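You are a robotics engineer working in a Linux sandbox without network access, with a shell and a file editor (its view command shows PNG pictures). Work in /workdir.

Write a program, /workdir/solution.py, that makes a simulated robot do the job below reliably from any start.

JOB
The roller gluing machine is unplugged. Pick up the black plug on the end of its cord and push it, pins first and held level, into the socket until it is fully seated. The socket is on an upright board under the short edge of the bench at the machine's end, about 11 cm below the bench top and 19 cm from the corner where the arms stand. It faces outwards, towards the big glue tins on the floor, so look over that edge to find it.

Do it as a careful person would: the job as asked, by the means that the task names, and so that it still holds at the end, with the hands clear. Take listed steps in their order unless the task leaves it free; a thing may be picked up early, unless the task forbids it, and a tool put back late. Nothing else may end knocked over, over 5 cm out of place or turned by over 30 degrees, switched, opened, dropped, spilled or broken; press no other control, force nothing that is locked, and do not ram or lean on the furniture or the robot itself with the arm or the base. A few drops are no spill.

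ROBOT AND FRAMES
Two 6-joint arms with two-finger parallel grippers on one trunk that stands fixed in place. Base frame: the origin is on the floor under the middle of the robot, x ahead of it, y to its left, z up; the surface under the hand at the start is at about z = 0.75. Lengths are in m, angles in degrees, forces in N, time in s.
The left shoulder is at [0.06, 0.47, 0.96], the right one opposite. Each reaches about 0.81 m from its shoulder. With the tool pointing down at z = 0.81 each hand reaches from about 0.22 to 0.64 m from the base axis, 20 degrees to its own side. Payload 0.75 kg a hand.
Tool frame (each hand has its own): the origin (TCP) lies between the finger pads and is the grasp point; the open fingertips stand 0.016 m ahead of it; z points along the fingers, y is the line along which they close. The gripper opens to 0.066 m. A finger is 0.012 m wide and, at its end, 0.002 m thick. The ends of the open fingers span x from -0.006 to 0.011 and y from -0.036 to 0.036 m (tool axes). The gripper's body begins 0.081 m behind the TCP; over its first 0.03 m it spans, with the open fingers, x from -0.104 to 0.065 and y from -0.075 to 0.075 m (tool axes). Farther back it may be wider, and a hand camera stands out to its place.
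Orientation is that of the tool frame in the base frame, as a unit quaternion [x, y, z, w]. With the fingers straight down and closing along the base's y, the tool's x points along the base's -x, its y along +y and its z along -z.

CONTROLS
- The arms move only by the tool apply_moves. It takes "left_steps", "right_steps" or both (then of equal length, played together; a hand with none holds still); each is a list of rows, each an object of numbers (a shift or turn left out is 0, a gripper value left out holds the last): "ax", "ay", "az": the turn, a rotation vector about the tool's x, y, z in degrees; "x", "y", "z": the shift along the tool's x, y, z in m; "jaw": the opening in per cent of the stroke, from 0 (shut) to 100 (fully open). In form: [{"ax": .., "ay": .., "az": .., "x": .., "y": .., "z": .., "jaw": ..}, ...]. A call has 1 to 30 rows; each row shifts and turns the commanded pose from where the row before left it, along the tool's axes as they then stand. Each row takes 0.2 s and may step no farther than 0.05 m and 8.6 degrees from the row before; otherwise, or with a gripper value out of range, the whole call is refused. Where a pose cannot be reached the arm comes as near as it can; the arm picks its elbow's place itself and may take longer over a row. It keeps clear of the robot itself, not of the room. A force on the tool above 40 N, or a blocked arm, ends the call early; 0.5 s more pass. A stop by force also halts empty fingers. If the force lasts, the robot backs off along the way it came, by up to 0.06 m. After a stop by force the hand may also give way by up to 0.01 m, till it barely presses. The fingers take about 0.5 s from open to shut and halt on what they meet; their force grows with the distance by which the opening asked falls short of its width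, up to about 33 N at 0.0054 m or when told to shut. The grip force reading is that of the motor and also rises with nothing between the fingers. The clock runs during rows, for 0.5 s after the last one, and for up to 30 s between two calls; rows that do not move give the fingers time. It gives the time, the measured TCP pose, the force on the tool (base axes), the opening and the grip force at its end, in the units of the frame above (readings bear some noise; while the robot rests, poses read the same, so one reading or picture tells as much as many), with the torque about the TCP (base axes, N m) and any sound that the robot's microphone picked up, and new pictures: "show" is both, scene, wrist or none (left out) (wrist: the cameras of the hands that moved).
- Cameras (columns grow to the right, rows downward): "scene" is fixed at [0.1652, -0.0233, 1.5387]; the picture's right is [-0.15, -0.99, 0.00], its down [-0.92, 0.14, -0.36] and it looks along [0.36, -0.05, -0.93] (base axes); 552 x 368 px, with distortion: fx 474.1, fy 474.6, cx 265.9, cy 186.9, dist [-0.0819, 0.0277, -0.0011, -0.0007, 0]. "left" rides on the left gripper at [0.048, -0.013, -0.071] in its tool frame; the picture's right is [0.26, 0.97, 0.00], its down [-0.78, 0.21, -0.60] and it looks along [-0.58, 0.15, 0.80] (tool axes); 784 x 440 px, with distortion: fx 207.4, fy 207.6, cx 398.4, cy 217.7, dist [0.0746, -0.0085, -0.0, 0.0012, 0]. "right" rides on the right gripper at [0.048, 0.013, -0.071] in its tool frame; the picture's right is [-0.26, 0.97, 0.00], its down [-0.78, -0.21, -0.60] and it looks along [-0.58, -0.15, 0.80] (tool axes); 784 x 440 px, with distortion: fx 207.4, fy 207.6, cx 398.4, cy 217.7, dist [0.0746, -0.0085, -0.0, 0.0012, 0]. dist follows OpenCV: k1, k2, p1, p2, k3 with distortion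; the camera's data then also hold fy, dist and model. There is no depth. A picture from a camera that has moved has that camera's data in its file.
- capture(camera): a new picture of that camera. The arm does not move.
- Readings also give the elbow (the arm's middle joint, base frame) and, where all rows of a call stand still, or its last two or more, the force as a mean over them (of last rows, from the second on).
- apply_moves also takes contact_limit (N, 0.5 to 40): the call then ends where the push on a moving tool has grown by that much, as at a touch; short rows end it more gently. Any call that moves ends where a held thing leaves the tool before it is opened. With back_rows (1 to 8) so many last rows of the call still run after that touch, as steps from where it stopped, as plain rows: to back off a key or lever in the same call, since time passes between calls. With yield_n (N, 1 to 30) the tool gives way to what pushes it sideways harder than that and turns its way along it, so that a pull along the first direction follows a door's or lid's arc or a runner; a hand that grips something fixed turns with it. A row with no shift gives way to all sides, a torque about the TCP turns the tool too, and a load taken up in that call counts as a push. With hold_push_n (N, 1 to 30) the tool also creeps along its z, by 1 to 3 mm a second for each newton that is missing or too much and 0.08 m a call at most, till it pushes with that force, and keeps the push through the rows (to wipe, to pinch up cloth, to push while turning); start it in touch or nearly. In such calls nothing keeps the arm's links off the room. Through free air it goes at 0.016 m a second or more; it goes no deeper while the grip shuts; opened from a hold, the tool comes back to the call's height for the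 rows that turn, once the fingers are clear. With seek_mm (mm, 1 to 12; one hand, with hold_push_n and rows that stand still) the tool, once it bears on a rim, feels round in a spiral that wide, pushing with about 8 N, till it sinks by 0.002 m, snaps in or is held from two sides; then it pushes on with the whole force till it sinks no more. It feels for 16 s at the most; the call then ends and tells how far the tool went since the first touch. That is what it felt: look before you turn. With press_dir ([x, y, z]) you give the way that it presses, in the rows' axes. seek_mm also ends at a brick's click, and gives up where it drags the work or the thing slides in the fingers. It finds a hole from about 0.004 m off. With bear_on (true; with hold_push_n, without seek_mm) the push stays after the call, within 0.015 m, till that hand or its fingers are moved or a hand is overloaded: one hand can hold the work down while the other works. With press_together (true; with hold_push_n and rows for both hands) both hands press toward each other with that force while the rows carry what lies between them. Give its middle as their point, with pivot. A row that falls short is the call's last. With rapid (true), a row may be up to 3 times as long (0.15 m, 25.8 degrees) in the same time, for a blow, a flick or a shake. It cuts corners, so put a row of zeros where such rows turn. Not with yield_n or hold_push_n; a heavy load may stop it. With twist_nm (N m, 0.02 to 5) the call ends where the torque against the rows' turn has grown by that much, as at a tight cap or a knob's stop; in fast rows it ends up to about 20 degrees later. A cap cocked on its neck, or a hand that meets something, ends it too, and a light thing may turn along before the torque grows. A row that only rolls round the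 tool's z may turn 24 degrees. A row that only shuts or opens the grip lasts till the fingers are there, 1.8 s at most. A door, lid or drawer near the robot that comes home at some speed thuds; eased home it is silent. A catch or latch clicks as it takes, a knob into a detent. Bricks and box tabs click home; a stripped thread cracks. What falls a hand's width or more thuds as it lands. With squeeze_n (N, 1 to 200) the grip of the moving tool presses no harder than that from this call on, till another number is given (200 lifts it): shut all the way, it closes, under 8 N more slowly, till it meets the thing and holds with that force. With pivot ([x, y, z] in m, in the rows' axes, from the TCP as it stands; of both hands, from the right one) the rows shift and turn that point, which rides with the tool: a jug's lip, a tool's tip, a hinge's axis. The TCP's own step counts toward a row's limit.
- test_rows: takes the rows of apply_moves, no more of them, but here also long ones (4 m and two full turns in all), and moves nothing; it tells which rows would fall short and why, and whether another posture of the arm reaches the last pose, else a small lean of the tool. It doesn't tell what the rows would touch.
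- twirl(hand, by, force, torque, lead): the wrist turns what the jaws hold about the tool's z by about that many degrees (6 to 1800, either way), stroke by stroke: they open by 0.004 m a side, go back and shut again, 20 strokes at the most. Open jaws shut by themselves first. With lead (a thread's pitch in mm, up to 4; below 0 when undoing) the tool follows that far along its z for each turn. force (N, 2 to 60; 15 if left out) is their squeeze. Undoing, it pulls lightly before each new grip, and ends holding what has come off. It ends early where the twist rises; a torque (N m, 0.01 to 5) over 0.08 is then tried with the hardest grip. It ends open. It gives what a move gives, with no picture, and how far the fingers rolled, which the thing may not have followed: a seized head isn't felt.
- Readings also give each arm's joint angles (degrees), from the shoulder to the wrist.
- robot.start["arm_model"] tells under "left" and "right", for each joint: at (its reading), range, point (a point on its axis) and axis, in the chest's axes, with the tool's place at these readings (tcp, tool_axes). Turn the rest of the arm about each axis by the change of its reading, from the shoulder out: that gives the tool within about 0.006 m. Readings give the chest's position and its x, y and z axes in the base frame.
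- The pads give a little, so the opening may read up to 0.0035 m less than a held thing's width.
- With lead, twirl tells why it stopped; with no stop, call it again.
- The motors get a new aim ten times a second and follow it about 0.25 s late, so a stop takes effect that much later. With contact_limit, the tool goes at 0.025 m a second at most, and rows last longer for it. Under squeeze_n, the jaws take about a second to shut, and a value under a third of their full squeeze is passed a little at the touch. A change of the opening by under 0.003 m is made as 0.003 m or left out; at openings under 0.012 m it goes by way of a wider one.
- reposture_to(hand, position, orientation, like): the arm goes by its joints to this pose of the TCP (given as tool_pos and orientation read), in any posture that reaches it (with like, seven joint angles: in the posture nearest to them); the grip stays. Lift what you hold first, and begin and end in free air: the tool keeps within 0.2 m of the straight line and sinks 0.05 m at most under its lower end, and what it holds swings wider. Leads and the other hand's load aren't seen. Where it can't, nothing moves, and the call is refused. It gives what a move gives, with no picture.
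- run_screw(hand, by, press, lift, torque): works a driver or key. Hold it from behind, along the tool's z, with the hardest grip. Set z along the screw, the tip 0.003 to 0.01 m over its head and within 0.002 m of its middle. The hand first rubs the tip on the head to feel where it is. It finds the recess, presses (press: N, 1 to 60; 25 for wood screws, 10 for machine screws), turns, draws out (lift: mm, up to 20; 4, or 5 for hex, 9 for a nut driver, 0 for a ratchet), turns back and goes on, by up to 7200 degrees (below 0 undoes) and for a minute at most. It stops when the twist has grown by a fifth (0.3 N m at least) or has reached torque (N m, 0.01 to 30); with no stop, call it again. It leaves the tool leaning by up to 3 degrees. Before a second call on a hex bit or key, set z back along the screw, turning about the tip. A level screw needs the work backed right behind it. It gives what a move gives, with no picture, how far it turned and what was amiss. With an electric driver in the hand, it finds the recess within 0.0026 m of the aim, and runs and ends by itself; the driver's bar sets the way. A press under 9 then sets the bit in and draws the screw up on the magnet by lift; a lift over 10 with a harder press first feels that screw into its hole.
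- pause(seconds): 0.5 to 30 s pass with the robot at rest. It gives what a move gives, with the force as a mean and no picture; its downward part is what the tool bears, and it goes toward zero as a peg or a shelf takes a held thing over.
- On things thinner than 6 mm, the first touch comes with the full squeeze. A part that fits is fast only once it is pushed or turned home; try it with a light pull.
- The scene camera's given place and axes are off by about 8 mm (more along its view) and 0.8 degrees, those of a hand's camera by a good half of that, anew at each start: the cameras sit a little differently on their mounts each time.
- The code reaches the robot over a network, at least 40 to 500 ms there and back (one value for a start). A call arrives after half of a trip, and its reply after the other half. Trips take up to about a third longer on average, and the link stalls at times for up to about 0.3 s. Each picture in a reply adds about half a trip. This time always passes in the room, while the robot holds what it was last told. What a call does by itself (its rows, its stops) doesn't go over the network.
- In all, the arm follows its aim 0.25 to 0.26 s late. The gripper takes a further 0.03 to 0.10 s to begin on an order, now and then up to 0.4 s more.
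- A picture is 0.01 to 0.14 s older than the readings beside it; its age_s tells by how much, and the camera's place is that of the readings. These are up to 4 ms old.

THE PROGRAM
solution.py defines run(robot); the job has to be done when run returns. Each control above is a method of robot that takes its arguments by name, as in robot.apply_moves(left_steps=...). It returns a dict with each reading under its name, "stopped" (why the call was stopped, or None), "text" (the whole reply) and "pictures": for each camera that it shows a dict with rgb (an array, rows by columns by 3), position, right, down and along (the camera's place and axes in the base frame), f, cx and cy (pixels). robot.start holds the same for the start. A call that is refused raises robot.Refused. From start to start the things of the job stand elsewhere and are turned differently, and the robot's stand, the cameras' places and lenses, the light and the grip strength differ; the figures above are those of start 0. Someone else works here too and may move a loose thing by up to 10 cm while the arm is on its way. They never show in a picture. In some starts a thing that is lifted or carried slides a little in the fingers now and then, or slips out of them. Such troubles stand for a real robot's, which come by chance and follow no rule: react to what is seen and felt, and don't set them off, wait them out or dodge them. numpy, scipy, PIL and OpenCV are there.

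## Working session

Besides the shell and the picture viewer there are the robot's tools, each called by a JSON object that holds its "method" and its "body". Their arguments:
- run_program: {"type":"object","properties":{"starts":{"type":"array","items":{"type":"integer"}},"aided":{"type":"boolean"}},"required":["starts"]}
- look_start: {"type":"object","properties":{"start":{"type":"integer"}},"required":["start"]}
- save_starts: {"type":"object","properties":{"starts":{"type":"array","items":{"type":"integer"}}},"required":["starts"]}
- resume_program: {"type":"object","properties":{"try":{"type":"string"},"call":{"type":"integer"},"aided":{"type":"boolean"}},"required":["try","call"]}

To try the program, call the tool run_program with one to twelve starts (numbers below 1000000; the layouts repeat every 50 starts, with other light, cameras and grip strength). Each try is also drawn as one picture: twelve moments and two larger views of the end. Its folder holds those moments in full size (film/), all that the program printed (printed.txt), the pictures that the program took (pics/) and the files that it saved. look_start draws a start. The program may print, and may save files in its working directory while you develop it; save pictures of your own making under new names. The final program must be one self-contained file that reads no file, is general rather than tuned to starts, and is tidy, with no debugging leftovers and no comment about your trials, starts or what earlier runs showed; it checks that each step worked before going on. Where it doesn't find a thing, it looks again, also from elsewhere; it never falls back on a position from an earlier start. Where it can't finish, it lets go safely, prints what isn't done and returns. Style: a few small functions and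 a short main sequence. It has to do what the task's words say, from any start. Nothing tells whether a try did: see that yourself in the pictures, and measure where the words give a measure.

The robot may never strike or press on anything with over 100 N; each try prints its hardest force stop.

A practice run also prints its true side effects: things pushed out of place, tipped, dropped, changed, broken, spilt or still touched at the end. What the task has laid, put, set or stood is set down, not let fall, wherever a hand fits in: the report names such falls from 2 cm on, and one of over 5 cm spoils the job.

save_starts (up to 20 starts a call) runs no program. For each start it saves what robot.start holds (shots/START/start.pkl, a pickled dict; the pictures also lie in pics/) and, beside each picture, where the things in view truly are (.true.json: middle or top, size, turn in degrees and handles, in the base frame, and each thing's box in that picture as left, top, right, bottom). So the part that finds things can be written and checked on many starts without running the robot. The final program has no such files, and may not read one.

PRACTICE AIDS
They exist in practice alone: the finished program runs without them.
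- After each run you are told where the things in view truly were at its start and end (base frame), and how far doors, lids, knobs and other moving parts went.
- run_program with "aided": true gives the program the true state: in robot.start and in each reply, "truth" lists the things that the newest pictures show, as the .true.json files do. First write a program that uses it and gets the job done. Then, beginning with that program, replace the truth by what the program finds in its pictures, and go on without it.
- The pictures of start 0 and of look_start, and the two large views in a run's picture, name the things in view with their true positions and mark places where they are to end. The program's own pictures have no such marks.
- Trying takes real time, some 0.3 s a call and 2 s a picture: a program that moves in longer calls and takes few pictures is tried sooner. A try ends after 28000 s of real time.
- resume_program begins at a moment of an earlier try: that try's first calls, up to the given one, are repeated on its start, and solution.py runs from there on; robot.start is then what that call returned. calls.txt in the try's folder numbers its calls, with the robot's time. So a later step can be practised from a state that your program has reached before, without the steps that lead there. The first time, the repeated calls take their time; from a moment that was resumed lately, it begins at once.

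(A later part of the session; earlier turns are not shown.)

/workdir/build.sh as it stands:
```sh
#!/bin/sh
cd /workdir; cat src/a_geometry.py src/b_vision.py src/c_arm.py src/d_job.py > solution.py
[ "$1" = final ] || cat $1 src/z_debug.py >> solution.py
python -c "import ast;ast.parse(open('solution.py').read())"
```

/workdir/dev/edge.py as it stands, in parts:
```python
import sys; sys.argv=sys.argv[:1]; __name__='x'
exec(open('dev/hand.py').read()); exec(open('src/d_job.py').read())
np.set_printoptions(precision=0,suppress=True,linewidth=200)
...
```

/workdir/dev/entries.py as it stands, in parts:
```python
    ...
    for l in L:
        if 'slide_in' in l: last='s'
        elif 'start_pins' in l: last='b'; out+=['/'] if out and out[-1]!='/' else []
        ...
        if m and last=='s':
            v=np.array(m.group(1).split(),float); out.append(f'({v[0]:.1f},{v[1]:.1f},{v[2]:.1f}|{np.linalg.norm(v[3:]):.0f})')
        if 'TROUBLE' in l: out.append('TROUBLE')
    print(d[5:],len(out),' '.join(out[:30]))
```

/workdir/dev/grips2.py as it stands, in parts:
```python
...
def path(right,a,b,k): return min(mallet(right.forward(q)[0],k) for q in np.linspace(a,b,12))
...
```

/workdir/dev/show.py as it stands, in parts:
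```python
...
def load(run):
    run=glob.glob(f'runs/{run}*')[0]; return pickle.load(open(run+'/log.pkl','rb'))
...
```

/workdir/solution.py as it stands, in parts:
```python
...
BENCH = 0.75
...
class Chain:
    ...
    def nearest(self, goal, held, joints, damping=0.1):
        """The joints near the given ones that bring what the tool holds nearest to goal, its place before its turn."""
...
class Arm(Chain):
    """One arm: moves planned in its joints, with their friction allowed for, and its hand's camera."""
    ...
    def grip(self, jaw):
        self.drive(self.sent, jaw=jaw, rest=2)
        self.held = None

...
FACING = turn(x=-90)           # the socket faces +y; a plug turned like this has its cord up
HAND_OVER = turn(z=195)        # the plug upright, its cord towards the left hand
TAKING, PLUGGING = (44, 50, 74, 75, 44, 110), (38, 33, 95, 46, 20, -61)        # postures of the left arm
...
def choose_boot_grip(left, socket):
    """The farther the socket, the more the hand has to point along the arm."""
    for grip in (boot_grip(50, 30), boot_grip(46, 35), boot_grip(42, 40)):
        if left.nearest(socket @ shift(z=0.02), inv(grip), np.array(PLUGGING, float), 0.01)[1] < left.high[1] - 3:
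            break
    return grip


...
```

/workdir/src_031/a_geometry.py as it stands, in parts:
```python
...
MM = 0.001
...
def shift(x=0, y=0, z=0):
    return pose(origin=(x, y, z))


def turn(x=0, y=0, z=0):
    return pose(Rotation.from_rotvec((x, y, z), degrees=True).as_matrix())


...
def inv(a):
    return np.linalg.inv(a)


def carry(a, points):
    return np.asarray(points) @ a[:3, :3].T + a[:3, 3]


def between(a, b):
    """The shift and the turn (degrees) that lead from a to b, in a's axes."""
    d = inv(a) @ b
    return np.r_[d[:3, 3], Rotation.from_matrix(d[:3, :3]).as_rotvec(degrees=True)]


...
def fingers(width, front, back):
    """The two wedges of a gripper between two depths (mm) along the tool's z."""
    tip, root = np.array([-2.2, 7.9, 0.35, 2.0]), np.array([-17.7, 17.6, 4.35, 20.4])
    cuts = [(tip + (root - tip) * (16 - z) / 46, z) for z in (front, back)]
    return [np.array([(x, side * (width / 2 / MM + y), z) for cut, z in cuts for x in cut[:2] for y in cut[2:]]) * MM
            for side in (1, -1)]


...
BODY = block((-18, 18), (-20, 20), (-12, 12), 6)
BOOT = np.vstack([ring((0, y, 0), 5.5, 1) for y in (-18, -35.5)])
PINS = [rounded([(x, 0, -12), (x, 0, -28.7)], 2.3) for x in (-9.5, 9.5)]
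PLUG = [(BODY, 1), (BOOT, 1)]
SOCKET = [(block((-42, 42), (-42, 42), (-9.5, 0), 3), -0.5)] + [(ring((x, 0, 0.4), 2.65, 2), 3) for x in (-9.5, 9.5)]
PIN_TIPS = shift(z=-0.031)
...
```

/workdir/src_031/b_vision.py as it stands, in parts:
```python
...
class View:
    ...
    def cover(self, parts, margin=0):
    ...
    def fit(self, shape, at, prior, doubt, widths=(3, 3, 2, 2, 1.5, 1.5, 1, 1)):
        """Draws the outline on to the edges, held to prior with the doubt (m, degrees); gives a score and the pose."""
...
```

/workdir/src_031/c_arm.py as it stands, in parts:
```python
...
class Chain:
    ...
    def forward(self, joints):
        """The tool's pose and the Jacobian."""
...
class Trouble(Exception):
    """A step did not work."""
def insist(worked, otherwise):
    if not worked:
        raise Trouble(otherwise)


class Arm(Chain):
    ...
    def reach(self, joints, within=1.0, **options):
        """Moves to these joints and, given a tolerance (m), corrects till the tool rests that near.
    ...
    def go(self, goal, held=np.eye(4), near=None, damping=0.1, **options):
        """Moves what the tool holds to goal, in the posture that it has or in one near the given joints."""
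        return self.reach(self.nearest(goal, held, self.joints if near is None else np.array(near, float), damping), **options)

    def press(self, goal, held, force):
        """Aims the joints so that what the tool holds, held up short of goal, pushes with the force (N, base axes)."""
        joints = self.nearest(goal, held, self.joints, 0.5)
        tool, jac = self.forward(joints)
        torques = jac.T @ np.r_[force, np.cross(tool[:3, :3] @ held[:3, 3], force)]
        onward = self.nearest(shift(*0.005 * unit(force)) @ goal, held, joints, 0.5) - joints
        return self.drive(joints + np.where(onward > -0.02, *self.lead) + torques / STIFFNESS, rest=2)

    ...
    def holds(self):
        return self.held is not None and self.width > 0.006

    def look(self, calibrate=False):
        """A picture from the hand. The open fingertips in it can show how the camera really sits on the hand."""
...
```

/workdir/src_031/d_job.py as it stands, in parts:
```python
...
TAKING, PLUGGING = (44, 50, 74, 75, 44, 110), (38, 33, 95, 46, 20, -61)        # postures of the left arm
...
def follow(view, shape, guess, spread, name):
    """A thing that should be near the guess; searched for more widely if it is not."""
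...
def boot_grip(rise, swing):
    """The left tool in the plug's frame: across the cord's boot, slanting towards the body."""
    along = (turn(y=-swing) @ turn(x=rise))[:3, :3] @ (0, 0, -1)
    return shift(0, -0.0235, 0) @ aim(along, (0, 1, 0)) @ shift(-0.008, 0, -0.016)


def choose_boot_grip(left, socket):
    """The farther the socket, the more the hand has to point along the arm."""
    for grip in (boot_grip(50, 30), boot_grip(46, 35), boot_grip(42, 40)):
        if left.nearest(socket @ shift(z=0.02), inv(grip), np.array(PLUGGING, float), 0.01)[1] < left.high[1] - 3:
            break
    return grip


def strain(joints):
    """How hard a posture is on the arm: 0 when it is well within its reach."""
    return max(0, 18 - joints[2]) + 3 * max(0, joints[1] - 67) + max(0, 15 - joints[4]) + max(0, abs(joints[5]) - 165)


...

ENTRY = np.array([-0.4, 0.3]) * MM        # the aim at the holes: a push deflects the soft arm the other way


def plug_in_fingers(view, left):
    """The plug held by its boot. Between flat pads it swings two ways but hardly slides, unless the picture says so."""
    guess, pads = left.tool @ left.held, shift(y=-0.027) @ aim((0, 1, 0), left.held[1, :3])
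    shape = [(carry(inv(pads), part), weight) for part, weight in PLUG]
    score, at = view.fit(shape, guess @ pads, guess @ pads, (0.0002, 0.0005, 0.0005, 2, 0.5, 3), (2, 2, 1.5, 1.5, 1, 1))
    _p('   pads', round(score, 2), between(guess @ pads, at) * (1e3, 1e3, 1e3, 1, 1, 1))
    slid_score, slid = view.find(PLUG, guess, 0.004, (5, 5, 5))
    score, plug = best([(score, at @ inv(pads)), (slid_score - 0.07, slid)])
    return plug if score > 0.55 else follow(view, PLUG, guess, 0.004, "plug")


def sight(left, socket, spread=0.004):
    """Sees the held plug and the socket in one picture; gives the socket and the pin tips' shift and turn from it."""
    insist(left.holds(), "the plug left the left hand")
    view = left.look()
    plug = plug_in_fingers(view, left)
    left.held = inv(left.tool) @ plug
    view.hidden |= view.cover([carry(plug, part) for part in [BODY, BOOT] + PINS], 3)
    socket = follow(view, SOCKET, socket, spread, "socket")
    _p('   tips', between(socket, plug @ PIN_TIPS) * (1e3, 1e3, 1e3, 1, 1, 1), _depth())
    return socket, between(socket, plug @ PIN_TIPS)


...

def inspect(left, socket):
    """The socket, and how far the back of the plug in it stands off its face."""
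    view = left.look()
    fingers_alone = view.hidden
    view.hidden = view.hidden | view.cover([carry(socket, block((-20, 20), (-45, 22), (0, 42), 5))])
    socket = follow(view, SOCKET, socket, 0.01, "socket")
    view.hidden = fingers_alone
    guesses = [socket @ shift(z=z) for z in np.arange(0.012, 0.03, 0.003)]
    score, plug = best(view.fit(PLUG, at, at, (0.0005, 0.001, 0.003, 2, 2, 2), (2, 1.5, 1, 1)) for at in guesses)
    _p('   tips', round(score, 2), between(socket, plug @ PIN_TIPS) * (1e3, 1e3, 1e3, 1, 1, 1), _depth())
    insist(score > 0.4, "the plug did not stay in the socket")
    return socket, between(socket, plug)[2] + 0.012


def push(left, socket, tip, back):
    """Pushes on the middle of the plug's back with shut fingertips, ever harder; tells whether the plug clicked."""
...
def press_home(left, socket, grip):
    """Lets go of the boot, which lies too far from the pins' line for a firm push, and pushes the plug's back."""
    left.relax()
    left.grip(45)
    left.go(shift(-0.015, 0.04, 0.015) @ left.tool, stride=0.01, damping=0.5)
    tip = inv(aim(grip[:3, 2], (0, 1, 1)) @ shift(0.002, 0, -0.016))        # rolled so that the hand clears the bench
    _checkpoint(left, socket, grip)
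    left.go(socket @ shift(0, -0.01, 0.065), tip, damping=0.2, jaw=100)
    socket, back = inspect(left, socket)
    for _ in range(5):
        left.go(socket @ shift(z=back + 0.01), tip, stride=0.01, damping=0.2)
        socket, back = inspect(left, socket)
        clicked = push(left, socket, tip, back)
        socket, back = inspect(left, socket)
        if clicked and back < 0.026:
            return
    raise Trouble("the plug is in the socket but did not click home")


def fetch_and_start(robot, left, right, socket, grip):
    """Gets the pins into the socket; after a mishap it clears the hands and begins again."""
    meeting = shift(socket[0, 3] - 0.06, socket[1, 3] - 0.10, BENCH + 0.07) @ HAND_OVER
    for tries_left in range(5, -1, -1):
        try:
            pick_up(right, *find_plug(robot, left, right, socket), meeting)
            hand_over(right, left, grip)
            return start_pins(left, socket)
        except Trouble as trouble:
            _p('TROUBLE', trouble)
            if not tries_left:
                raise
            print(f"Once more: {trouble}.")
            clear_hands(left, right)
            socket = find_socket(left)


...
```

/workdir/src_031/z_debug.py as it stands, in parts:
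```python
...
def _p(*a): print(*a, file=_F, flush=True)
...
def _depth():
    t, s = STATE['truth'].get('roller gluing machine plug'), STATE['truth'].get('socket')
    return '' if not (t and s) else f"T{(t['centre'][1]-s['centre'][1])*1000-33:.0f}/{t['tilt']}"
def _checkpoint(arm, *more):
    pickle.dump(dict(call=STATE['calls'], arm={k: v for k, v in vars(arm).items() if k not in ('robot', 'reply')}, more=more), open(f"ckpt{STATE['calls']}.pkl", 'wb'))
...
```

```bash
cd /workdir && python - <<'EOF'
import re
p='src/d_job.py'; s=open(p).read()
a=s.index('ENTRY = np.array'); b=s.index('def plug_in_fingers')
s=s[:a]+'''ENTRIES = np.array([(-0.2, 0.3), (-0.8, 0.3), (0.6, 0.3), (-0.2, -0.5), (-0.2, 1.0)]) * MM        # aims at the holes


'''+s[b:]
a=s.index('def sight('); b=s.index('def inspect(')
s=s[:a]+'''def track(view, socket):
    """The socket with its holes hidden. Its rim alone tells its turn and distance poorly, so it is held to the last sight."""
    score, at = view.fit(SOCKET, socket, socket, [0.001] * 3 + [0.3] * 3, (2, 2, 1.5, 1.5, 1, 1))
    _p('   track', round(score, 2), between(socket, at) * (1e3, 1e3, 1e3, 1, 1, 1))
    return at if score > 0.6 else follow(view, SOCKET, socket, 0.004, "socket")


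def sight(left, socket, spread=None):
    """Sees the held plug and the socket in one picture; gives the socket and the pin tips' shift and turn from it."""
    insist(left.holds(), "the plug left the left hand")
    view = left.look()
    plug = plug_in_fingers(view, left)
    left.held = inv(left.tool) @ plug
    view.hidden |= view.cover([carry(plug, part) for part in [BODY, BOOT] + PINS], 3)
    socket = follow(view, SOCKET, socket, spread, "socket") if spread else track(view, socket)
    _p('   tips', between(socket, plug @ PIN_TIPS) * (1e3, 1e3, 1e3, 1, 1, 1), _depth())
    return socket, between(socket, plug @ PIN_TIPS)


def line_up(left, socket, miss, entry):
    """Steers the pin tips to the mouths of the holes, picture by picture; gives the last sight."""
    for _ in range(10):
        gap, lined_up = miss[2], np.hypot(*miss[:2] - entry) < 0.002 and np.linalg.norm(miss[3:]) < 6
        if gap < (0.0008 if lined_up else -0.003):
            break
        goal = shift(*entry, -0.0015 if lined_up and gap < 0.003 else max(0.6 * gap - 0.001, 0.001))
        left.go(socket @ goal, left.held @ PIN_TIPS, damping=0.1 if gap > 0.008 else 0.5, stride=0.01)
        socket, miss = sight(left, socket)
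    return socket, miss


def slide_in(left, socket, miss, entry):
    """Pushes the pins in, ever harder; gives the socket, and whether the pins now bear the plug.
    Once they are in the holes the push slants from the boot towards them, so that the plug does not swing in the fingers."""
    for force in (3, 5, 7, 9, 11, 13):
        if miss[2] < -0.009 or (force > 7 and miss[2] > -0.003):
            break
        way = (0, 0.6 * (miss[2] < -0.004), -1)
        left.press(socket @ shift(*entry, miss[2]), left.held @ PIN_TIPS, force * socket[:3, :3] @ way)
        _p('   force', force, way)
        socket, miss = sight(left, socket)
    return socket, miss[2] < -0.007 and np.linalg.norm(miss[3:]) < 8


def start_pins(left, socket):
    """Carries the plug over the edge and gets its pins into the holes.
    Each run comes from above and afar, so that no joint has to turn back against its friction near the holes."""
    insist(left.go(shift(0, 0.07, 0.16) @ socket, left.held, PLUGGING, damping=0.01, stride=0.02), "the plug was not carried")
    left.held = inv(left.tool) @ follow(left.look(), PLUG, left.tool @ left.held, 0.006, "plug")
    _checkpoint(left, socket)
    for entry in ENTRIES:
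        for rise, gap, spread in ((0.04, 0.06, 0.03), (0.015, 0.03, 0.01), (0.005, 0.014, 0.01)):
            insist(left.go(socket @ shift(0, -rise, gap), left.held @ PIN_TIPS, stride=0.015), "the plug was not carried")
            socket, miss = sight(left, socket, spread)
        socket, entered = slide_in(left, *line_up(left, socket, miss, entry), entry)
        if entered:
            return socket
        left.go(socket @ shift(z=0.015), left.held @ PIN_TIPS, damping=0.5, stride=0.01)
    raise Trouble("the pins did not go into the holes")


'''+s[b:]
s=s.replace('''    socket, back = inspect(left, socket)
    for _ in range(5):
        left.go(socket @ shift(z=back + 0.01), tip, stride=0.01, damping=0.2)
        socket, back = inspect(left, socket)
        clicked = push(left, socket, tip, back)
        socket, back = inspect(left, socket)
        if clicked and back < 0.026:
            return
''','''    socket, back = inspect(left, socket)
    clicked = False
    for _ in range(5):
        left.go(socket @ shift(z=back + 0.01), tip, stride=0.01, damping=0.2)
        socket, back = inspect(left, socket)
        clicked |= push(left, socket, tip, back)
        socket, back = inspect(left, socket)
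        if clicked and back < 0.028:
            return
''')
open(p,'w').write(s)
EOF
grep -n "tips\|finger\|socket\|!!" runs/031_start0/debug.txt | sed -n '/press_home/,$p' | cut -c1-220 | head -70; sed -n 1,60p runs/031_start29/debug.txt | cut -c1-220
```

```text
208:c122 t212 #79 press_home>inspect>follow socket 0.63 at [522.4   7.1 636.5] [-49.3 -85.6 -47.6] d [-2.6  1.8 -1.2 -0.2 -0.1 -0.1] (0.1s) 
209:c122 t212 #80 press_home>inspect>follow socket 0.62 at [522.    0.5 637.5] [-11.9 -72.8 -11. ] d [-2.8  0.4 -7.7 13.8 -0.5 -0. ] (0.4s) 
210:   tips 0.75 [ 0.6  0.  -6.2 -1.5  1.2  1.8] T-8/92
212:c124 t215 #81 press_home>inspect>follow socket 0.71 at [522.1   6.1 637.4] [-43.5 -85.4 -41.4] d [-0.2 -0.9 -0.9  0.5  0.3  0.2] (0.1s) 
213:   tips 0.73 [ 0.3 -0.  -5.5 -2.   1.8  1.6] T-8/92
216:   finger [-0.7  1.3 41.4  1.4  0.1  0.5]
218:   finger 6 [-3.2  0.1 36.5  1.1  0.5  0.3]
220:   finger 12 [-4.  -2.1 31.4  0.8  0.7 -0.2]
222:   finger 17 [-0.5 -0.8 29.3  0.7  0.5 -0.4]
223:  !! 130 press_home>push>press>drive None snap []
225:   finger 22 [ 1.2 -3.5 25.1  0.3  0.6 -0.5]
229:c134 t229 #82 press_home>inspect>follow socket 0.74 at [523.1   5.8 637.4] [-42.9 -84.7 -40.5] d [ 0.9  0.  -0.3  0.6  0.3 -0.4] (0.1s) 
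230:   tips 0.7 [ -0.8  -0.2 -16.5  -0.7   0.6   1.4] T-19/90
232:c136 t232 #83 press_home>inspect>follow socket 0.77 at [522.8   7.2 638.1] [-53.2 -85.6 -51.4] d [-0.3 -0.7  1.5 -1.2 -0.6  0. ] (0.1s) 
233:   tips 0.67 [ -0.6   0.  -18.2  -0.3   0.7   1.3] T-19/90
236:   finger [ 0.1  0.6 28.1  1.3  0.4  0.4]
238:   finger 6 [ 0.9 -1.9 24.3  1.   0.6 -0.2]
240:   finger 12 [ 1.5 -1.4 24.2  0.8  0.1 -0.3]
242:   finger 17 [ 2.  -1.6 23.6  0.7  0.5 -0.4]
244:   finger 22 [ 2.3 -1.7 23.5  1.   0.3 -0.4]
246:   finger 27 [ 4.2 -3.  23.4  0.8  0.  -0.4]
248:   finger 32 [ 7.7 -5.1 23.4  0.8 -0.2 -0.8]
252:c148 t248 #84 press_home>inspect>follow socket 0.73 at [523.5   6.8 637.4] [-50.3 -85.3 -48.7] d [ 0.7  0.7 -0.4  0.3 -0.2 -0.1] (0.1s) 
253:   tips 0.65 [  0.1  -0.3 -18.2  -0.8   0.4   1. ] T-19/90
255:c150 t251 #85 press_home>inspect>follow socket 0.77 at [522.8   6.9 638.4] [-56.3 -85.5 -54.8] d [-0.7 -1.   0.1 -0.5 -0.  -0.2] (0.1s) 
256:   tips 0.65 [ -0.2  -0.1 -18.8  -0.7   0.9   1.4] T-19/90
259:   finger [-1.6  0.4 27.2  1.5  0.2  0.8]
261:   finger 6 [-1.5 -0.6 24.3  1.3  0.5  0.4]
263:   finger 12 [ 1.2 -0.  23.7  1.4  0.2  0.3]
265:   finger 17 [ 5.6 -2.3 23.7  1.2 -0.1 -0.5]
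267:   finger 22 [ 5.  -2.2 23.4  1.2  0.1 -0.2]
269:   finger 27 [ 6.1 -2.9 23.4  1.3  0.3 -0.2]
273:c161 t266 #86 press_home>inspect>follow socket 0.73 at [523.1   5.9 637.4] [-44.6 -85.  -42.3] d [ 0.3  1.  -1.1  1.   0.7  0.3] (0.1s) 
274:   tips 0.64 [ -0.1  -0.3 -17.3  -0.8   0.4   1.2] T-19/90
276:c163 t269 #87 press_home>inspect>follow socket 0.76 at [522.9   6.  638.4] [-45.2 -84.9 -43.3] d [-0.2 -1.   0.2  0.1 -0.4 -0.1] (0.1s) 
277:   tips 0.63 [ -0.5  -0.1 -17.4  -0.8   1.    1.5] T-19/90
280:   finger [-0.5  0.6 30.4  0.9  0.4  0.4]
282:   finger 6 [-0.4 -2.1 25.1  0.7  0.6 -0.4]
284:   finger 12 [ 0.   0.6 24.6  0.8  0.4 -0.3]
286:   finger 17 [ 1.6  0.4 24.3  0.8  0.3 -0.6]
288:   finger 22 [ 3.3 -0.8 23.8  1.   0.2 -0.6]
290:   finger 27 [ 5.2 -1.6 23.8  1.2  0.2 -0.7]
292:   finger 32 [ 7.9 -3.5 23.7  1.2 -0.1 -0.7]
296:c175 t285 #88 press_home>inspect>follow socket 0.72 at [523.9   5.6 638.3] [-52.6 -85.7 -51.1] d [ 1.   0.2 -0.4 -1.  -0.3  0.1] (0.1s) 
297:   tips 0.71 [ -0.5  -0.6 -17.6  -0.7   0.8   0.6] T-19/90
299:c177 t288 #89 press_home>inspect>follow socket 0.76 at [522.9   6.4 639.1] [-60.3 -85.8 -58.6] d [-1.  -0.8  0.8 -0.5  0.1 -0.3] (0.1s) 
300:   tips 0.64 [ -0.1  -0.1 -18.9  -0.5   0.9   1.1] T-19/90
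303:   finger [-1.   1.3 28.   2.7 -0.1  1.1]
305:   finger 6 [-2.6  0.2 24.   2.5  0.2  0.9]
307:   finger 12 [-0.6 -0.9 23.7  2.5 -0.1  0.5]
309:   finger 17 [ 0.3 -0.9 23.5  2.4 -0.1  0.5]
311:   finger 22 [ 0.9 -1.1 23.4  2.4  0.2  0.2]
313:   finger 27 [ 5.8 -4.1 23.6  2.  -0.2 -0.1]
317:c188 t303 #90 press_home>inspect>follow socket 0.72 at [523.6   8.6 638.7] [-86.7 -86.2 -85.6] d [ 0.5  0.5  2.2 -1.9 -0.6 -0.1] (0.1s) 
318:   tips 0.64 [ -0.   -0.3 -20.6  -0.4   0.5   0.7] T-19/90
  c1 reach>lead_to right p[ 330.8 -452.4 1010.2] q[  3.6 -17.5 117.9   0.2  76.8   3.8] lag[ 0.  -0.8  0.6 -0.2 -0.5  0.2] w66.0 F[13.2  2.1  6.2] 
  c2 find_socket>go>reach>lead_to left p[448.4 167.8 744.9] q[15.6 57.1 94.  87.3 69.4 66. ] lag[-0.6  0.8 -0.1 -0.3 -0.8  0.5] w66.0 F[ 3.1 -0.2  4.5] {'jaw': 100}
c3 t8 #0 find_socket>look tips 0.70 at [446.1 162.7 741.4] [  95.7   33.1 -113.1] d [-1.8  1.   6.4 -0.  -0.   0.1] (0.2s) 
c3 t8 #1 find_socket>best socket 0.88 at [554.6 -33.2 647.3] [154.8 -89.  151.1] d [-0.9 -0.6  0.7 -0.9 -3.7  0.4] (0.1s) 
c3 t8 #2 find_socket>best socket 0.89 at [554.5 -32.8 647.6] [157.1 -88.9 153.3] d [ 1.9  5.1 -9.2 -1.  -3.8  0.5] (0.1s) 
c3 t8 #3 find_socket>best socket 0.88 at [554.7 -34.2 646.7] [141.2 -89.3 137.5] d [-2.1 -6.7 10.4 -0.6 -3.7  0.5] (0.1s) 
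c4 t8 #4 fetch_and_start>find_plug>plug_on_bench plug 0.68 at [ 560.2 -252.1  777. ] [116.   -4.1  -1.2] d [ -0.3  -1.3   2.   -1.4  -5.  116. ] (0.1s) T[ 557. -243.  771.] y115.0 t9
  c5 fetch_and_start>find_plug>go>reach>lead_to right p[ 506.2 -307.5  886.8] q[ 16.2  19.  100.9  13.2  43.2 -37. ] lag[ 0.4  0.9 -1.3  0.3  0.1  0. ] w66.0 F[-16.1  -5.    1.4] {'jaw': 100}
c6 t13 #5 fetch_and_start>find_plug>look tips 0.66 at [ 504.7 -305.4  883.4] [ 44.9  -0.5 160.1] d [ 1.6  3.   2.7  0.1  0.  -0.1] (0.2s) 
c6 t13 #6 fetch_and_start>find_plug>plug_on_bench plug 0.76 at [ 559.3 -237.6  772.6] [115.1   6.8   1.2] d [13.4 -5.2 -5.1 10.9  2.4 -0.9] (0.1s) T[ 557. -243.  771.] y115.0 t9
grip [0.  9.4 9.4] [ 0.  -0.5 -0.9] [25.4 38.4 91.3 -2.5 27.2  1.9] [ 26.6  43.4  73.2  33.8  61.4 -94.5] True
  c7 fetch_and_start>pick_up>reach>lead_to right p[ 573.4 -233.1  896. ] q[25.1 26.6 91.5 -1.9 27.4  0.7] lag[ 0.6  0.5 -0.6 -0.6 -0.5  1.2] w66.0 F[-15.9  -8.4   2.3] 
  c8 fetch_and_start>pick_up>go>reach>lead_to right p[ 551.1 -240.8  833.7] q[25.6 32.6 90.3 -2.7 34.1  1.9] lag[ 0.2  0.6 -0.4  0.7 -0.2 -0.5] w66.0 F[-17.   -9.9   1.9] {'stride': 0.02}
c9 t18 #7 fetch_and_start>pick_up>look tips 0.66 at [ 542.9 -238.2  838.3] [ 25.8  -2.1 157.2] d [ 4.1  5.5 -7.3  0.3  0.2 -0.7] (0.2s) 
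c9 t18 #8 fetch_and_start>pick_up>follow plug 0.85 at [ 570.5 -236.3  765.8] [115.1   7.9   0.8] d [ -3.5 -11.4  -5.6   1.1  -0.3   0. ] (0.2s) T[ 557. -243.  771.] y115.0 t9
  c10 fetch_and_start>pick_up>go>reach>lead_to right p[ 562.1 -240.8  796.4] q[24.9 38.7 87.  -1.6 32.4  0.8] lag[-0.1  0.7 -0.5  0.2 -0.7 -0.3] w66.0 F[-16.2  -6.    4.3] {'stride': 0.02}
c11 t21 #9 fetch_and_start>pick_up>look tips 0.65 at [ 560.5 -238.2  793. ] [ 25.   -1.  158.1] d [1.9 2.9 2.7 0.2 0.1 0. ] (0.2s) 
c11 t21 #10 fetch_and_start>pick_up>follow plug 0.83 at [ 569.9 -235.5  765.4] [115.3   8.2   0.5] d [ 1.   0.1 -0.4  0.3 -0.3  0.2] (0.1s) T[ 557. -243.  771.] y115.0 t9
  c12 fetch_and_start>pick_up>go>reach>lead_to right p[ 562.9 -239.9  774.2] q[24.7 41.5 86.6 -0.7 30.3 -0. ] lag[-0.   0.4 -0.4  0.2 -0.5 -0.2] w66.0 F[-16.5  -6.9   4.6] {'stride': 0.015}
  c13 fetch_and_start>pick_up>go>reach>lead_to right p[ 565.9 -236.7  776.6] q[24.9 41.6 86.3 -0.7 29.6 -0.2] lag[ 0.2 -1.8 -0.1  0.1  0.2 -0. ] w66.0 F[ 9.2  3.2 -6.7] {'stride': 0.015}
  c14 fetch_and_start>pick_up>go>reach>lead_to right p[ 563.4 -238.1  775.5] q[24.9 41.6 86.2 -0.8 30.7 -0.1] lag[ 0.2 -2.   1.   0.2 -0.4 -0.1] w66.0 F[12.3  5.2 -6.1] {'stride': 0.015}
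  c15 fetch_and_start>pick_up>take>grip right p[ 562.2 -237.9  774.7] q[25.1 41.5 86.4 -1.3 30.5  0.5] lag[ 0.  -2.   0.7  0.7 -0.2 -0.7] w34.9 F[14.7  6.5 -2.9] {'jaw': 0, 'rest': 2}
  c16 fetch_and_start>pick_up>go>reach>lead_to right p[ 562.9 -238.   813.1] q[25.1 37.4 85.6 -1.3 35.6  0.4] lag[ 0.  -2.4 -0.1  0.1 -0.4 -0.1] w34.9 F[ -2.7  -1.7 -10.8] {'stride': 0.015}
  c17 fetch_and_start>pick_up>reach>lead_to right p[ 508.5 -138.3  886.7] q[ 26.7  37.2  73.4  32.9  60.7 -93.8] lag[ 0.1 -2.2 -0.4  1.   0.4 -0.7] w34.9 F[-3.1 -2.5 -9.6] {'stride': 0.02}
  c18 fetch_and_start>pick_up>reach>lead_to right p[ 498.3 -144.5  829.8] q[ 26.4  43.4  73.   33.2  61.7 -94.3] lag[ 0.   0.6 -0.1  0.7 -0.3 -0.2] w34.9 F[-14.8  -5.5   3. ] {'stride': 0.02}
  c19 fetch_and_start>hand_over>go>reach>lead_to left p[511.8 -35.3 870.2] q[ 34.9  70.3  24.4  56.   70.4 145.3] lag[ 0.1 -0.4  1.1 -0.1 -0.1 -0.4] w66.0 F[-12.1   8.6   2.5] {'stride': 0.04, 'jaw': 100}
c20 t38 #11 fetch_and_start>hand_over>look tips 0.79 at [508.4 -39.6 866.6] [ 106.8   38.2 -134.6] d [-1.8  1.2  6.1  0.1 -0.   0. ] (0.2s) 
c20 t38 #12 fetch_and_start>hand_over>plug_on_offer plug 0.52 at [ 510.  -142.4  851.6] [-169.8   -3.9   -3.4] d [-11.9  10.6  31.1  -4.6  -3.3  -4.8] (1.4s) T[ 502. -151.  826.] y-166.0 t1
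c20 t38 #13 fetch_and_start>hand_over>plug_on_offer>follow plug 0.51 at [ 509.5 -143.1  850.9] [-165.9   -1.1   -0.7] d [-11.2  11.1  30.5  -1.6  -0.7  -1. ] (0.3s) T[ 502. -151.  826.] y-166.0 t1
c20 t38 #14 fetch_and_start>hand_over>plug_on_offer>follow plug 0.52 at [ 509.7 -143.2  851.1] [-169.2   -3.6   -4. ] d [-11.4  11.3  30.6  -4.3  -4.   -4.1] (4.1s) T[ 502. -151.  826.] y-166.0 t1
  c21 fetch_and_start>hand_over>go>reach>lead_to left p[517.9 -69.  881.3] q[ 38.1  69.9  23.8  54.5  60.7 149.4] lag[ 0.1 -2.5  0.6  0.  -0.7 -0.4] w66.0 F[ 22.4 -16.9  -7.3] {'stride': 0.0225, 'jaw': 100}
c22 t47 #15 fetch_and_start>hand_over>plug_on_offer plug 0.54 at [ 507.2 -147.4  847.2] [-165.5   -1.    -3.2] d [ 3.2  3.7 -3.7  0.1 -2.5  0.4] (0.2s) T[ 502. -151.  826.] y-166.0 t1
c22 t47 #16 fetch_and_start>hand_over>plug_on_offer>follow plug 0.54 at [ 507.4 -147.   847.4] [-165.4   -1.2   -2.6] d [ 2.9  3.4 -3.5 -0.1 -1.9  0.5] (0.1s) T[ 502. -151.  826.] y-166.0 t1
c22 t47 #17 fetch_and_start>hand_over>plug_on_offer>follow plug 0.54 at [ 507.3 -147.   847.4] [-166.    -1.5   -3.5] d [ 3.   3.4 -3.5 -0.4 -2.8 -0. ] (1.0s) T[ 502. -151.  826.] y-166.0 t1
  c23 fetch_and_start>hand_over>go>reach>lead_to left p[510.  -92.5 867.2] q[ 40.7  70.   27.1  56.2  53.2 148.6] lag[ 0.1 -0.2  1.4  0.3 -0.6 -0.4] w30.0 F[ 5.3 -3.3  4.2] {'stride': 0.01, 'jaw': 45}
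c24 t52 #18 fetch_and_start>hand_over>plug_on_offer plug 0.58 at [ 507.8 -146.5  845.4] [-162.6    1.3   -1.3] d [-0.6 -0.3 -1.9  2.6  1.2  2.7] (0.1s) T[ 502. -151.  826.] y-166.0 t1
c24 t52 #19 fetch_and_start>hand_over>plug_on_offer>follow plug 0.57 at [ 508.3 -145.9  846. ] [-164.1   -0.8   -1.8] d [-1.2 -0.8 -1.4  0.5  0.8  1.4] (0.1s) T[ 502. -151.  826.] y-166.0 t1
c24 t52 #20 fetch_and_start>hand_over>plug_on_offer>follow plug 0.56 at [ 508.3 -145.7  846.2] [-164.4   -1.1   -2.6] d [-1.3 -1.  -1.2  0.1 -0.   1. ] (0.8s) T[ 502. -151.  826.] y-166.0 t1
  c25 fetch_and_start>hand_over>go>reach>lead_to left p[ 500.1 -105.2  847.5] q[ 42.6  70.1  30.3  56.9  48.3 147.7] lag[ 0.1 -0.4  0.2 -0.1 -0.5 -0. ] w30.0 F[-5.1  5.2  1.5] {'stride': 0.01}
  c26 fetch_and_start>hand_over>go>reach>lead_to left p[ 501.5 -107.6  858.5] q[ 42.7  70.5  27.8  55.8  49.4 149.2] lag[ 0.  -2.9  2.7  1.  -1.  -1.5] w30.0 F[-8.1  6.1 -3.1] {'stride': 0.01}
  c27 fetch_and_start>hand_over>go>reach>lead_to left p[ 503.5 -108.   861.4] q[ 42.7  70.2  27.9  55.7  48.8 149. ] lag[ 0.  -3.1  2.5  1.1 -1.  -1.4] w30.0 F[ 18.6 -15.5  -6.6] {'stride': 0.01}
  c28 fetch_and_start>hand_over>go>reach>lead_to left p[ 503.5 -108.   861.4] q[ 42.7  69.9  28.4  55.9  48.5 148.7] lag[ 0.  -2.9  2.1  0.9 -0.8 -1.1] w30.0 F[ 19.4 -15.5  -6.1] {'stride': 0.01}
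  c29 fetch_and_start>hand_over>go>reach>lead_to left p[ 506.8 -104.6  857.5] q[ 42.3  70.2  28.3  55.7  48.6 149.2] lag[-0.2 -3.2  2.4  1.2 -0.9 -1.6] w30.0 F[ 19.6 -16.2  -8. ] {'stride': 0.01}
c30 t60 #21 fetch_and_start>hand_over>plug_on_offer plug 0.58 at [ 508.1 -146.7  844.2] [-161.1    2.4   -0.2] d [ 0.3  0.8 -1.7  3.2  1.6  2.9] (0.1s) T[ 502. -151.  826.] y-166.0 t1
c30 t60 #22 fetch_and_start>hand_over>plug_on_offer>follow plug 0.57 at [ 508.8 -146.2  844.9] [-163.7   -1.2   -2.4] d [-0.4  0.5 -1.1 -0.4 -0.7  0.4] (0.1s) T[ 502. -151.  826.] y-166.0 t1
c30 t60 #23 fetch_and_start>hand_over>plug_on_offer>follow plug 0.58 at [ 508.9 -145.7  845.1] [-162.     0.5    1. ] d [-0.7  0.  -0.9  1.3  2.8  2. ] (0.8s) T[ 502. -151.  826.] y-166.0 t1
   boot [ 5.4  0.7 -7.  10.3 16.   0.7]
  c31 fetch_and_start>hand_over>go>reach>lead_to left p[ 504.7 -106.   855.1] q[ 42.5  70.1  29.2  56.5  48.  149.1] lag[ 0.2 -3.   1.8  0.5 -0.7 -0.8] w30.0 F[ 26.6 -21.9  -8.6] {'stride': 0.01}
  c32 fetch_and_start>hand_over>go>reach>lead_to left p[ 503.  -106.6  854.9] q[ 42.7  69.8  29.9  56.6  47.8 149. ] lag[ 0.1 -2.8  1.1  0.4 -0.5 -0.7] w30.0 F[ 27.3 -22.9  -8.5] {'stride': 0.01}
  c33 fetch_and_start>hand_over>go>reach>lead_to left p[ 500.8 -106.3  848.7] q[ 42.8  69.7  30.9  56.6  47.3 148.6] lag[-0.   0.2  0.1  0.3  0.2 -0.3] w30.0 F[-21.6  18.8   5. ] {'stride': 0.01}
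  c34 fetch_and_start>hand_over>go>reach>lead_to left p[ 501.6 -104.4  849.4] q[ 42.5  70.3  29.6  56.6  48.7 148.9] lag[-0.2 -0.4  1.2  0.4 -0.5 -0.6] w30.0 F[-23.2  19.1   5.5] {'stride': 0.01}
  c35 fetch_and_start>hand_over>go>reach>lead_to left p[ 504.4 -108.1  857.6] q[ 42.7  70.5  28.   55.9  48.2 149.7] lag[ 0.1 -3.3  2.6  1.1 -0.9 -1.5] w30.0 F[ 20.4 -16.3  -7.6] {'stride': 0.01}
c36 t69 #24 fetch_and_start>hand_over>plug_on_offer plug 0.59 at [ 507.6 -147.4  843.8] [-161.3    3.4    0.4] d [ 1.5  0.8 -1.2  4.6  2.8  2.3] (0.1s) T[ 502. -151.  826.] y-166.0 t1
c36 t69 #25 fetch_and_start>hand_over>plug_on_offer>follow plug 0.59 at [ 508.5 -146.5  844.9] [-165.1   -1.9   -2.5] d [ 0.4  0.2 -0.  -0.8  0.  -1.4] (0.1s) T[ 502. -151.  826.] y-166.0 t1
c36 t69 #26 fetch_and_start>hand_over>plug_on_offer>follow plug 0.60 at [ 508.7 -145.9  844.9] [-162.     0.9    1.4] d [ 0.1 -0.3 -0.   2.1  3.9  1.7] (0.8s) T[ 502. -151.  826.] y-166.0 t1
   boot [ 5.1  3.5 -3.3 10.4 17.7 -0.2]
  c37 fetch_and_start>hand_over>go>reach>lead_to left p[ 505.  -108.2  858.8] q[ 42.7  70.3  28.1  55.7  48.  149.8] lag[ 0.1 -3.7  2.7  0.6 -1.  -1.5] w30.0 F[-1.9  2.1 -6. ] {'stride': 0.01}
  c38 fetch_and_start>hand_over>go>reach>lead_to left p[ 505.  -108.3  860.8] q[ 42.7  70.1  28.3  55.8  48.  149.5] lag[ 0.1 -3.5  2.4  0.6 -1.  -1.1] w30.0 F[ 26.5 -22.3  -9.4] {'stride': 0.01}
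  c39 fetch_and_start>hand_over>go>reach>lead_to left p[ 505.  -108.3  860.8] q[ 42.7  70.1  28.3  55.8  48.  149.5] lag[ 0.1 -3.5  2.4  0.6 -1.  -1.1] w30.0 F[ 25.9 -22.1  -8.8] {'stride': 0.01}
  c40 fetch_and_start>hand_over>go>reach>lead_to left p[ 505.  -108.3  860.8] q[ 42.7  70.1  28.3  55.8  48.  149.5] lag[ 0.1 -3.5  2.4  0.6 -1.  -1.1] w30.0 F[ 26.3 -22.1  -8.9] {'stride': 0.01}
```

```bash
cd /workdir && ./build.sh final && cp solution.py /tmp/sol.py && ls shots | head -40 | tr '\n' ' ' && cat > dev/meet.py <<'EOF'
import sys,pickle,glob,numpy as np
sys.path.insert(0,'/tmp'); from sol import *
np.set_printoptions(precision=0,suppress=True,linewidth=200)
class R: pass
r=R(); r.start=pickle.load(open('shots/29/start.pkl','rb')) if glob.glob('shots/29/start.pkl') else pickle.load(open('shots/0/start.pkl','rb'))
L=Arm(r,'left'); Rr=Arm(r,'right')
print(L.points[0], L.high)
for sx in (0.43,0.48,0.53,0.555):
  for sy in (-0.052,-0.002,0.048):
    socket=shift(sx,sy,0.64)@FACING; grip=choose_boot_grip(L,socket)
    out=[]
    for dx in (0.06,0.08,0.10,0.12):
        m=shift(sx-dx,sy-0.10,BENCH+0.07)@HAND_OVER
        q=L.nearest(m@grip,np.eye(4),np.array(TAKING,float),0.01)
        out.append(f'{q[1]:.0f}/{q[2]:.0f}')
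    print(sx,sy,grip[:3,2].round(2)*100,out)
EOF
python dev/meet.py; grep -h "hand_over>take" runs/0{26,27,28,29,30,31}_start*/debug.txt | sed 's/.*left p\(\[[^]]*\]\) q\(\[[^]]*\]\).*w\([0-9.]*\).*/\1 \2 \3/' | sort -k5 | head -70
```

```text
0 1 10 11 12 13 14 15 16 17 18 19 2 20 21 22 23 24 25 26 27 28 29 3 4 5 6 7 8 9 [0. 0. 1.] [175.  70. 178. 175. 126. 175.]
0.43 -0.052 [ 32.  77. -56.] ['53/70', '50/74', '49/78', '47/82']
0.43 -0.002 [ 32.  77. -56.] ['46/83', '44/87', '42/91', '41/94']
0.43 0.048 [ 32.  77. -56.] ['41/94', '39/98', '37/102', '36/105']
0.48 -0.052 [ 32.  77. -56.] ['59/56', '56/62', '54/67', '52/72']
0.48 -0.002 [ 32.  77. -56.] ['52/71', '49/76', '47/81', '45/85']
0.48 0.048 [ 32.  77. -56.] ['46/83', '44/88', '42/92', '40/96']
0.53 -0.052 [ 48.  67. -57.] ['70/35', '70/34', '70/34', '67/40']
0.53 -0.002 [ 32.  77. -56.] ['60/55', '56/62', '53/68', '51/74']
0.53 0.048 [ 32.  77. -56.] ['53/69', '50/75', '47/80', '45/85']
0.555 -0.052 [ 48.  67. -57.] ['70/35', '70/35', '70/34', '70/34']
0.555 -0.002 [ 48.  67. -57.] ['70/34', '70/34', '66/41', '61/51']
0.555 0.048 [ 32.  77. -56.] ['57/61', '54/68', '51/74', '48/79']
[399.   -4.4 816.4] [ 38.1  50.1  80.9  80.4  56.5 108. ] 
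[390.3   0.5 830.7] [42.6 39.5 95.4 90.  37.8 90.3] 
[412.8 -45.3 831.1] [ 40.5  54.9  67.5  76.2  57.1 121.9] 
[500.5 -95.9 838.5] [ 41.3  69.9  33.7  63.   49.2 138.1] 
[408.9 -44.9 820.9] [ 42.3  51.4  75.7  81.4  47.8 107. ] 
[424.3 -50.9 836.9] [ 42.5  51.9  66.7  65.5  49.2 117.9] 
[428.9 -52.5 830.5] [ 42.5  51.9  70.   73.3  45.4 103.9] 
[408.4 -51.4 832.5] [ 43.8  53.4  61.6  55.7  55.3 121.5] 
[406.  -60.5 823.5] [ 44.2  52.4  70.1  72.2  46.9 112.6] 
[404.9 -62.5 828.5] [ 44.5  51.7  71.1  73.9  46.2 113.3] 
[404.2 -42.3 826.1] [ 44.6  48.3  73.3  61.1  44.7 106.8] 
[436.8 -43.1 810.1] [ 44.6  49.7  74.2  65.5  33.7 106. ] 
[412.4 -52.2 830.1] [ 44.6  51.1  66.   56.   48.4 112.1] 
[350.  -55.5 818.3] [48.9 45.3 88.  90.9 39.6 92.9] 
[419.  -71.2 821.1] [ 45.5  55.6  59.5  55.8  48.4 121.6] 
[380.5 -60.5 819.3] [ 47.1  48.8  76.2  70.5  42.  109.2] 
[423.9 -92.9 820.9] [ 47.6  54.9  65.   71.1  35.8 112.1] 
[340.1 -57.2 829.6] [ 49.1  45.2  81.2  70.6  45.  115.1] 
[469.7  21.1 819.2] [33.9 49.2 78.9 78.7 47.5 91.6] 
[432.3 -41.7 809.5] [44.1 49.3 78.5 80.1 33.3 97.4] 
[328.7 -50.6 804.4] [ 51.1  44.2  94.2 100.5  36.7  86.4] 
[435.6 -47.5 807.5] [43.6 51.3 77.4 87.5 35.7 88.6] 
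[408.9 -49.2 820.1] [42.8 51.6 79.4 93.8 46.5 89. ] 
[333.2 -51.7 806.5] [ 52.7  42.5  95.5 104.1  30.5  84.1] 
[493.1 -87.2 832. ] [ 41.2  69.8  32.5  56.6  53.3 144.4] 
[ 503.  -107.2  859.3] [ 42.8  69.   30.7  56.6  47.3 147.4] 
[ 431.6 -100.7  822.7] [ 44.8  61.7  56.2  79.6  46.9 117.2] 
[ 431.  -100.2  826.1] [ 45.   60.6  57.5  79.7  46.  119. ] 
[ 422.4 -114.4  812.5] [ 46.4  69.6  36.   57.4  56.4 140.4] 
[ 425.3 -115.6  816.2] [ 47.2  69.9  32.3  50.4  57.4 143.7] 
[ 423.5 -120.1  812.9] [ 47.3  70.4  33.1  53.5  55.9 140. ] 
[ 422.9 -117.3  819.1] [ 47.7  70.3  30.2  47.9  58.7 143.8] 
[ 355.1 -108.3  829.2] [ 52.7  50.4  73.   76.8  36.4 113.6] 
[414.4 -46.5 822. ] [44.1 48.7 77.5 76.8 39.5 99.6] 
[385.  -43.9 818. ] [47.  44.8 88.5 94.3 34.5 92.8] 
[380.2 -66.6 812. ] [47.7 49.6 78.9 81.8 38.9 97.7] 
```

```bash
cd /workdir && cat > dev/meet2.py <<'EOF'
import sys,pickle,glob,numpy as np
sys.path.insert(0,'/tmp'); from sol import *
np.set_printoptions(precision=0,suppress=True,linewidth=200)
class R: pass
r=R(); r.start=pickle.load(open('shots/29/start.pkl','rb'))
L=Arm(r,'left'); Rr=Arm(r,'right')
for sx,sy in ((0.53,-0.052),(0.555,-0.04)):
  socket=shift(sx,sy,0.64)@FACING; grip=choose_boot_grip(L,socket)
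  for yaw in (175,185,195,205,215):
    out=[]
    for dx,dy in ((0.06,.1),(0.09,.1),(0.12,.1),(0.09,.08),(0.12,.08)):
        m=shift(sx-dx,sy-dy,BENCH+0.07)@turn(z=yaw)
        q=L.nearest(m@grip,np.eye(4),np.array(TAKING,float),0.01)
        e=between(m@grip,L.forward(q)[0])
        out.append(f'{q[1]:.0f}/{q[2]:.0f}/{q[4]:.0f}/{q[5]:.0f} e{np.linalg.norm(e[3:]):.0f}')
    print(sx,sy,yaw,out)
EOF
python dev/meet2.py
```

```text
0.53 -0.052 175 ['70/34/47/132 e31', '70/34/55/133 e24', '70/34/61/134 e17', '70/33/61/132 e19', '70/33/67/133 e13']
0.53 -0.052 185 ['70/35/49/137 e21', '70/34/56/138 e14', '70/34/62/139 e7', '70/34/62/137 e10', '70/34/68/138 e3']
0.53 -0.052 195 ['70/35/51/143 e12', '70/34/57/144 e4', '67/40/59/142 e0', '70/34/64/143 e0', '62/49/58/136 e0']
0.53 -0.052 205 ['70/34/52/150 e2', '64/45/50/145 e0', '59/56/45/139 e0', '60/53/49/139 e0', '55/63/45/134 e0']
0.53 -0.052 215 ['63/47/41/151 e0', '58/58/36/144 e0', '54/66/33/138 e0', '55/65/36/138 e0', '51/72/33/132 e0']
0.555 -0.04 175 ['70/35/45/131 e35', '70/34/53/132 e27', '70/34/60/132 e20', '70/33/59/131 e23', '70/33/66/132 e16']
0.555 -0.04 185 ['70/35/47/136 e25', '70/34/55/137 e17', '70/34/61/138 e10', '70/34/61/136 e13', '70/34/67/137 e6']
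0.555 -0.04 195 ['70/35/48/142 e15', '70/34/56/143 e8', '70/34/62/143 e1', '70/34/62/142 e3', '65/43/62/138 e0']
0.555 -0.04 205 ['70/34/50/148 e6', '67/39/53/147 e0', '61/52/48/140 e0', '63/48/52/141 e0', '57/59/48/135 e0']
0.555 -0.04 215 ['66/41/44/152 e0', '60/54/39/145 e0', '55/63/36/139 e0', '56/61/39/139 e0', '52/69/36/134 e0']
```

```bash
cd /workdir && ls runs/031_start29 runs/031_start29/film | head -40; python - <<'EOF'
import json,glob
for f in sorted(glob.glob('shots/29/**/*scene*.true.json',recursive=True)):
    for t in json.load(open(f)) if isinstance(json.load(open(f)),list) else json.load(open(f)).get('things',[]):
        print(t)
EOF
```

```text
runs/031_start29:
calls.txt
ckpt125.pkl
debug.txt
film
film.png
log.pkl
pics
printed.txt
solution.py

runs/031_start29/film:
00_0s.png
01_15s.png
02_32s.png
03_51s.png
04_68s.png
05_85s.png
06_111s.png
07_133s.png
08_158s.png
09_186s.png
10_221s.png
11_260s.png
{'name': 'roller gluing machine plug', 'centre': [0.557, -0.243, 0.771], 'size': [0.036, 0.04, 0.043], 'yaw': 115.0, 'tilt': 9, 'foot_top_z': [0.747, 0.796], 'box': [204, 296, 231, 324]}
{'name': 'socket', 'centre': [0.53, -0.052, 0.64], 'size': [0.084, 0.084, 0.022], 'yaw': -180.0, 'tilt': 90, 'foot_top_z': [0.598, 0.682]}
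{'name': 'wooden mallet', 'centre': [0.794, -0.366, 0.804], 'size': [0.399, 0.078, 0.12], 'yaw': 151.0, 'tilt': 3, 'foot_top_z': [0.733, 0.874], 'box': [181, 345, 232, 386]}
{'name': 'white work tray', 'centre': [0.665, -0.435, 0.765], 'size': [0.17, 0.1, 0.03], 'yaw': 90.0, 'tilt': 0, 'foot_top_z': [0.75, 0.78], 'box': [108, 359, 183, 385]}
{'name': 'tangle of rubber bands', 'centre': [0.759, -0.335, 0.769], 'size': [0.08, 0.057, 0.031], 'yaw': 105.0, 'tilt': 0, 'foot_top_z': [0.754, 0.785]}
{'name': 'tangle of rubber bands', 'centre': [0.737, -0.254, 0.769], 'size': [0.077, 0.057, 0.031], 'yaw': 105.0, 'tilt': 0, 'foot_top_z': [0.754, 0.785]}
{'name': 'batch card', 'centre': [0.652, -0.62, 0.759], 'size': [0.1, 0.07, 0.001], 'yaw': 99.0, 'tilt': 0, 'foot_top_z': [0.758, 0.759]}
{'name': 'glued block of batch cards', 'centre': [0.648, -0.625, 0.755], 'size': [0.1, 0.07, 0.007], 'yaw': 92.0, 'tilt': 0, 'foot_top_z': [0.751, 0.758]}
{'name': 'tangle of rubber bands', 'centre': [0.715, -0.17, 0.769], 'size': [0.08, 0.057, 0.031], 'yaw': 105.0, 'tilt': 0, 'foot_top_z': [0.754, 0.785], 'box': [257, 354, 311, 386]}
```

```bash
cd /workdir && python - <<'EOF'
p='src/d_job.py'; s=open(p).read()
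a=s.index('def choose_boot_grip'); b=s.index('def strain')
s=s[:a]+'''def spare_reach(arm, tool, posture):
    """The degrees by which the shoulder could still be lowered with the tool there."""
    return arm.high[1] - arm.nearest(tool, np.eye(4), np.array(posture, float), 0.01)[1]


def choose_boot_grip(left, socket):
    """The farther the socket, the more the hand has to point along the arm."""
    for grip in (boot_grip(50, 30), boot_grip(46, 35), boot_grip(42, 40)):
        if spare_reach(left, socket @ shift(z=0.02) @ grip, PLUGGING) > 3:
            break
    return grip


def choose_meeting(left, socket, grip):
    """Where the plug changes hands: over the bench's end, and well within the left arm's reach."""
    for nearer, yaw in ((0.06, 0), (0.075, 5), (0.09, 10), (0.105, 15)):
        meeting = shift(socket[0, 3] - nearer, socket[1, 3] - 0.10, BENCH + 0.07) @ turn(z=yaw) @ HAND_OVER
        if spare_reach(left, meeting @ grip, TAKING) > 7:
            break
    return meeting


'''+s[b:]
s=s.replace('''    meeting = shift(socket[0, 3] - 0.06, socket[1, 3] - 0.10, BENCH + 0.07) @ HAND_OVER
''','''    meeting = choose_meeting(left, socket, grip)
''')
open(p,'w').write(s)
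p='dev/entries.py'; s=open(p).read()
s=s.replace("if 'slide_in' in l: last='s'","if 'slide_in' in l or 'line_up' in l: last='s'").replace("        if 'TROUBLE' in l","        if l.startswith('   force'): out.append('F'+l.split()[1])\n        if 'TROUBLE' in l")
s=s.replace("|{np.linalg.norm(v[3:]):.0f})')","|{np.linalg.norm(v[3:]):.0f}'+(' '+l.split(']')[1].strip() if v[2]<1 else '')+')')").replace("out[:30]","out[:60]")
open(p,'w').write(s)
EOF
./build.sh && cat dev/entries.py
```

```text
import sys,re,glob,numpy as np
for n in sys.argv[1:]:
  for d in sorted(glob.glob(f'runs/{n}_start*')):
    try: L=open(d+'/debug.txt').read().split('\n')
    except: continue
    out=[];last=''
    for l in L:
        if 'slide_in' in l or 'line_up' in l: last='s'
        elif 'start_pins' in l: last='b'; out+=['/'] if out and out[-1]!='/' else []
        elif 'bring_to' in l: last='b'
        elif 'press_home' in l: last='p'
        m=re.match(r'   tips \[(.*)\]',l)
        if m and last=='s':
            v=np.array(m.group(1).split(),float); out.append(f'({v[0]:.1f},{v[1]:.1f},{v[2]:.1f}|{np.linalg.norm(v[3:]):.0f}'+(' '+l.split(']')[1].strip() if v[2]<1 else '')+')')
        if l.startswith('   force'): out.append('F'+l.split()[1])
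        if 'TROUBLE' in l: out.append('TROUBLE')
    print(d[5:],len(out),' '.join(out[:60]))
```

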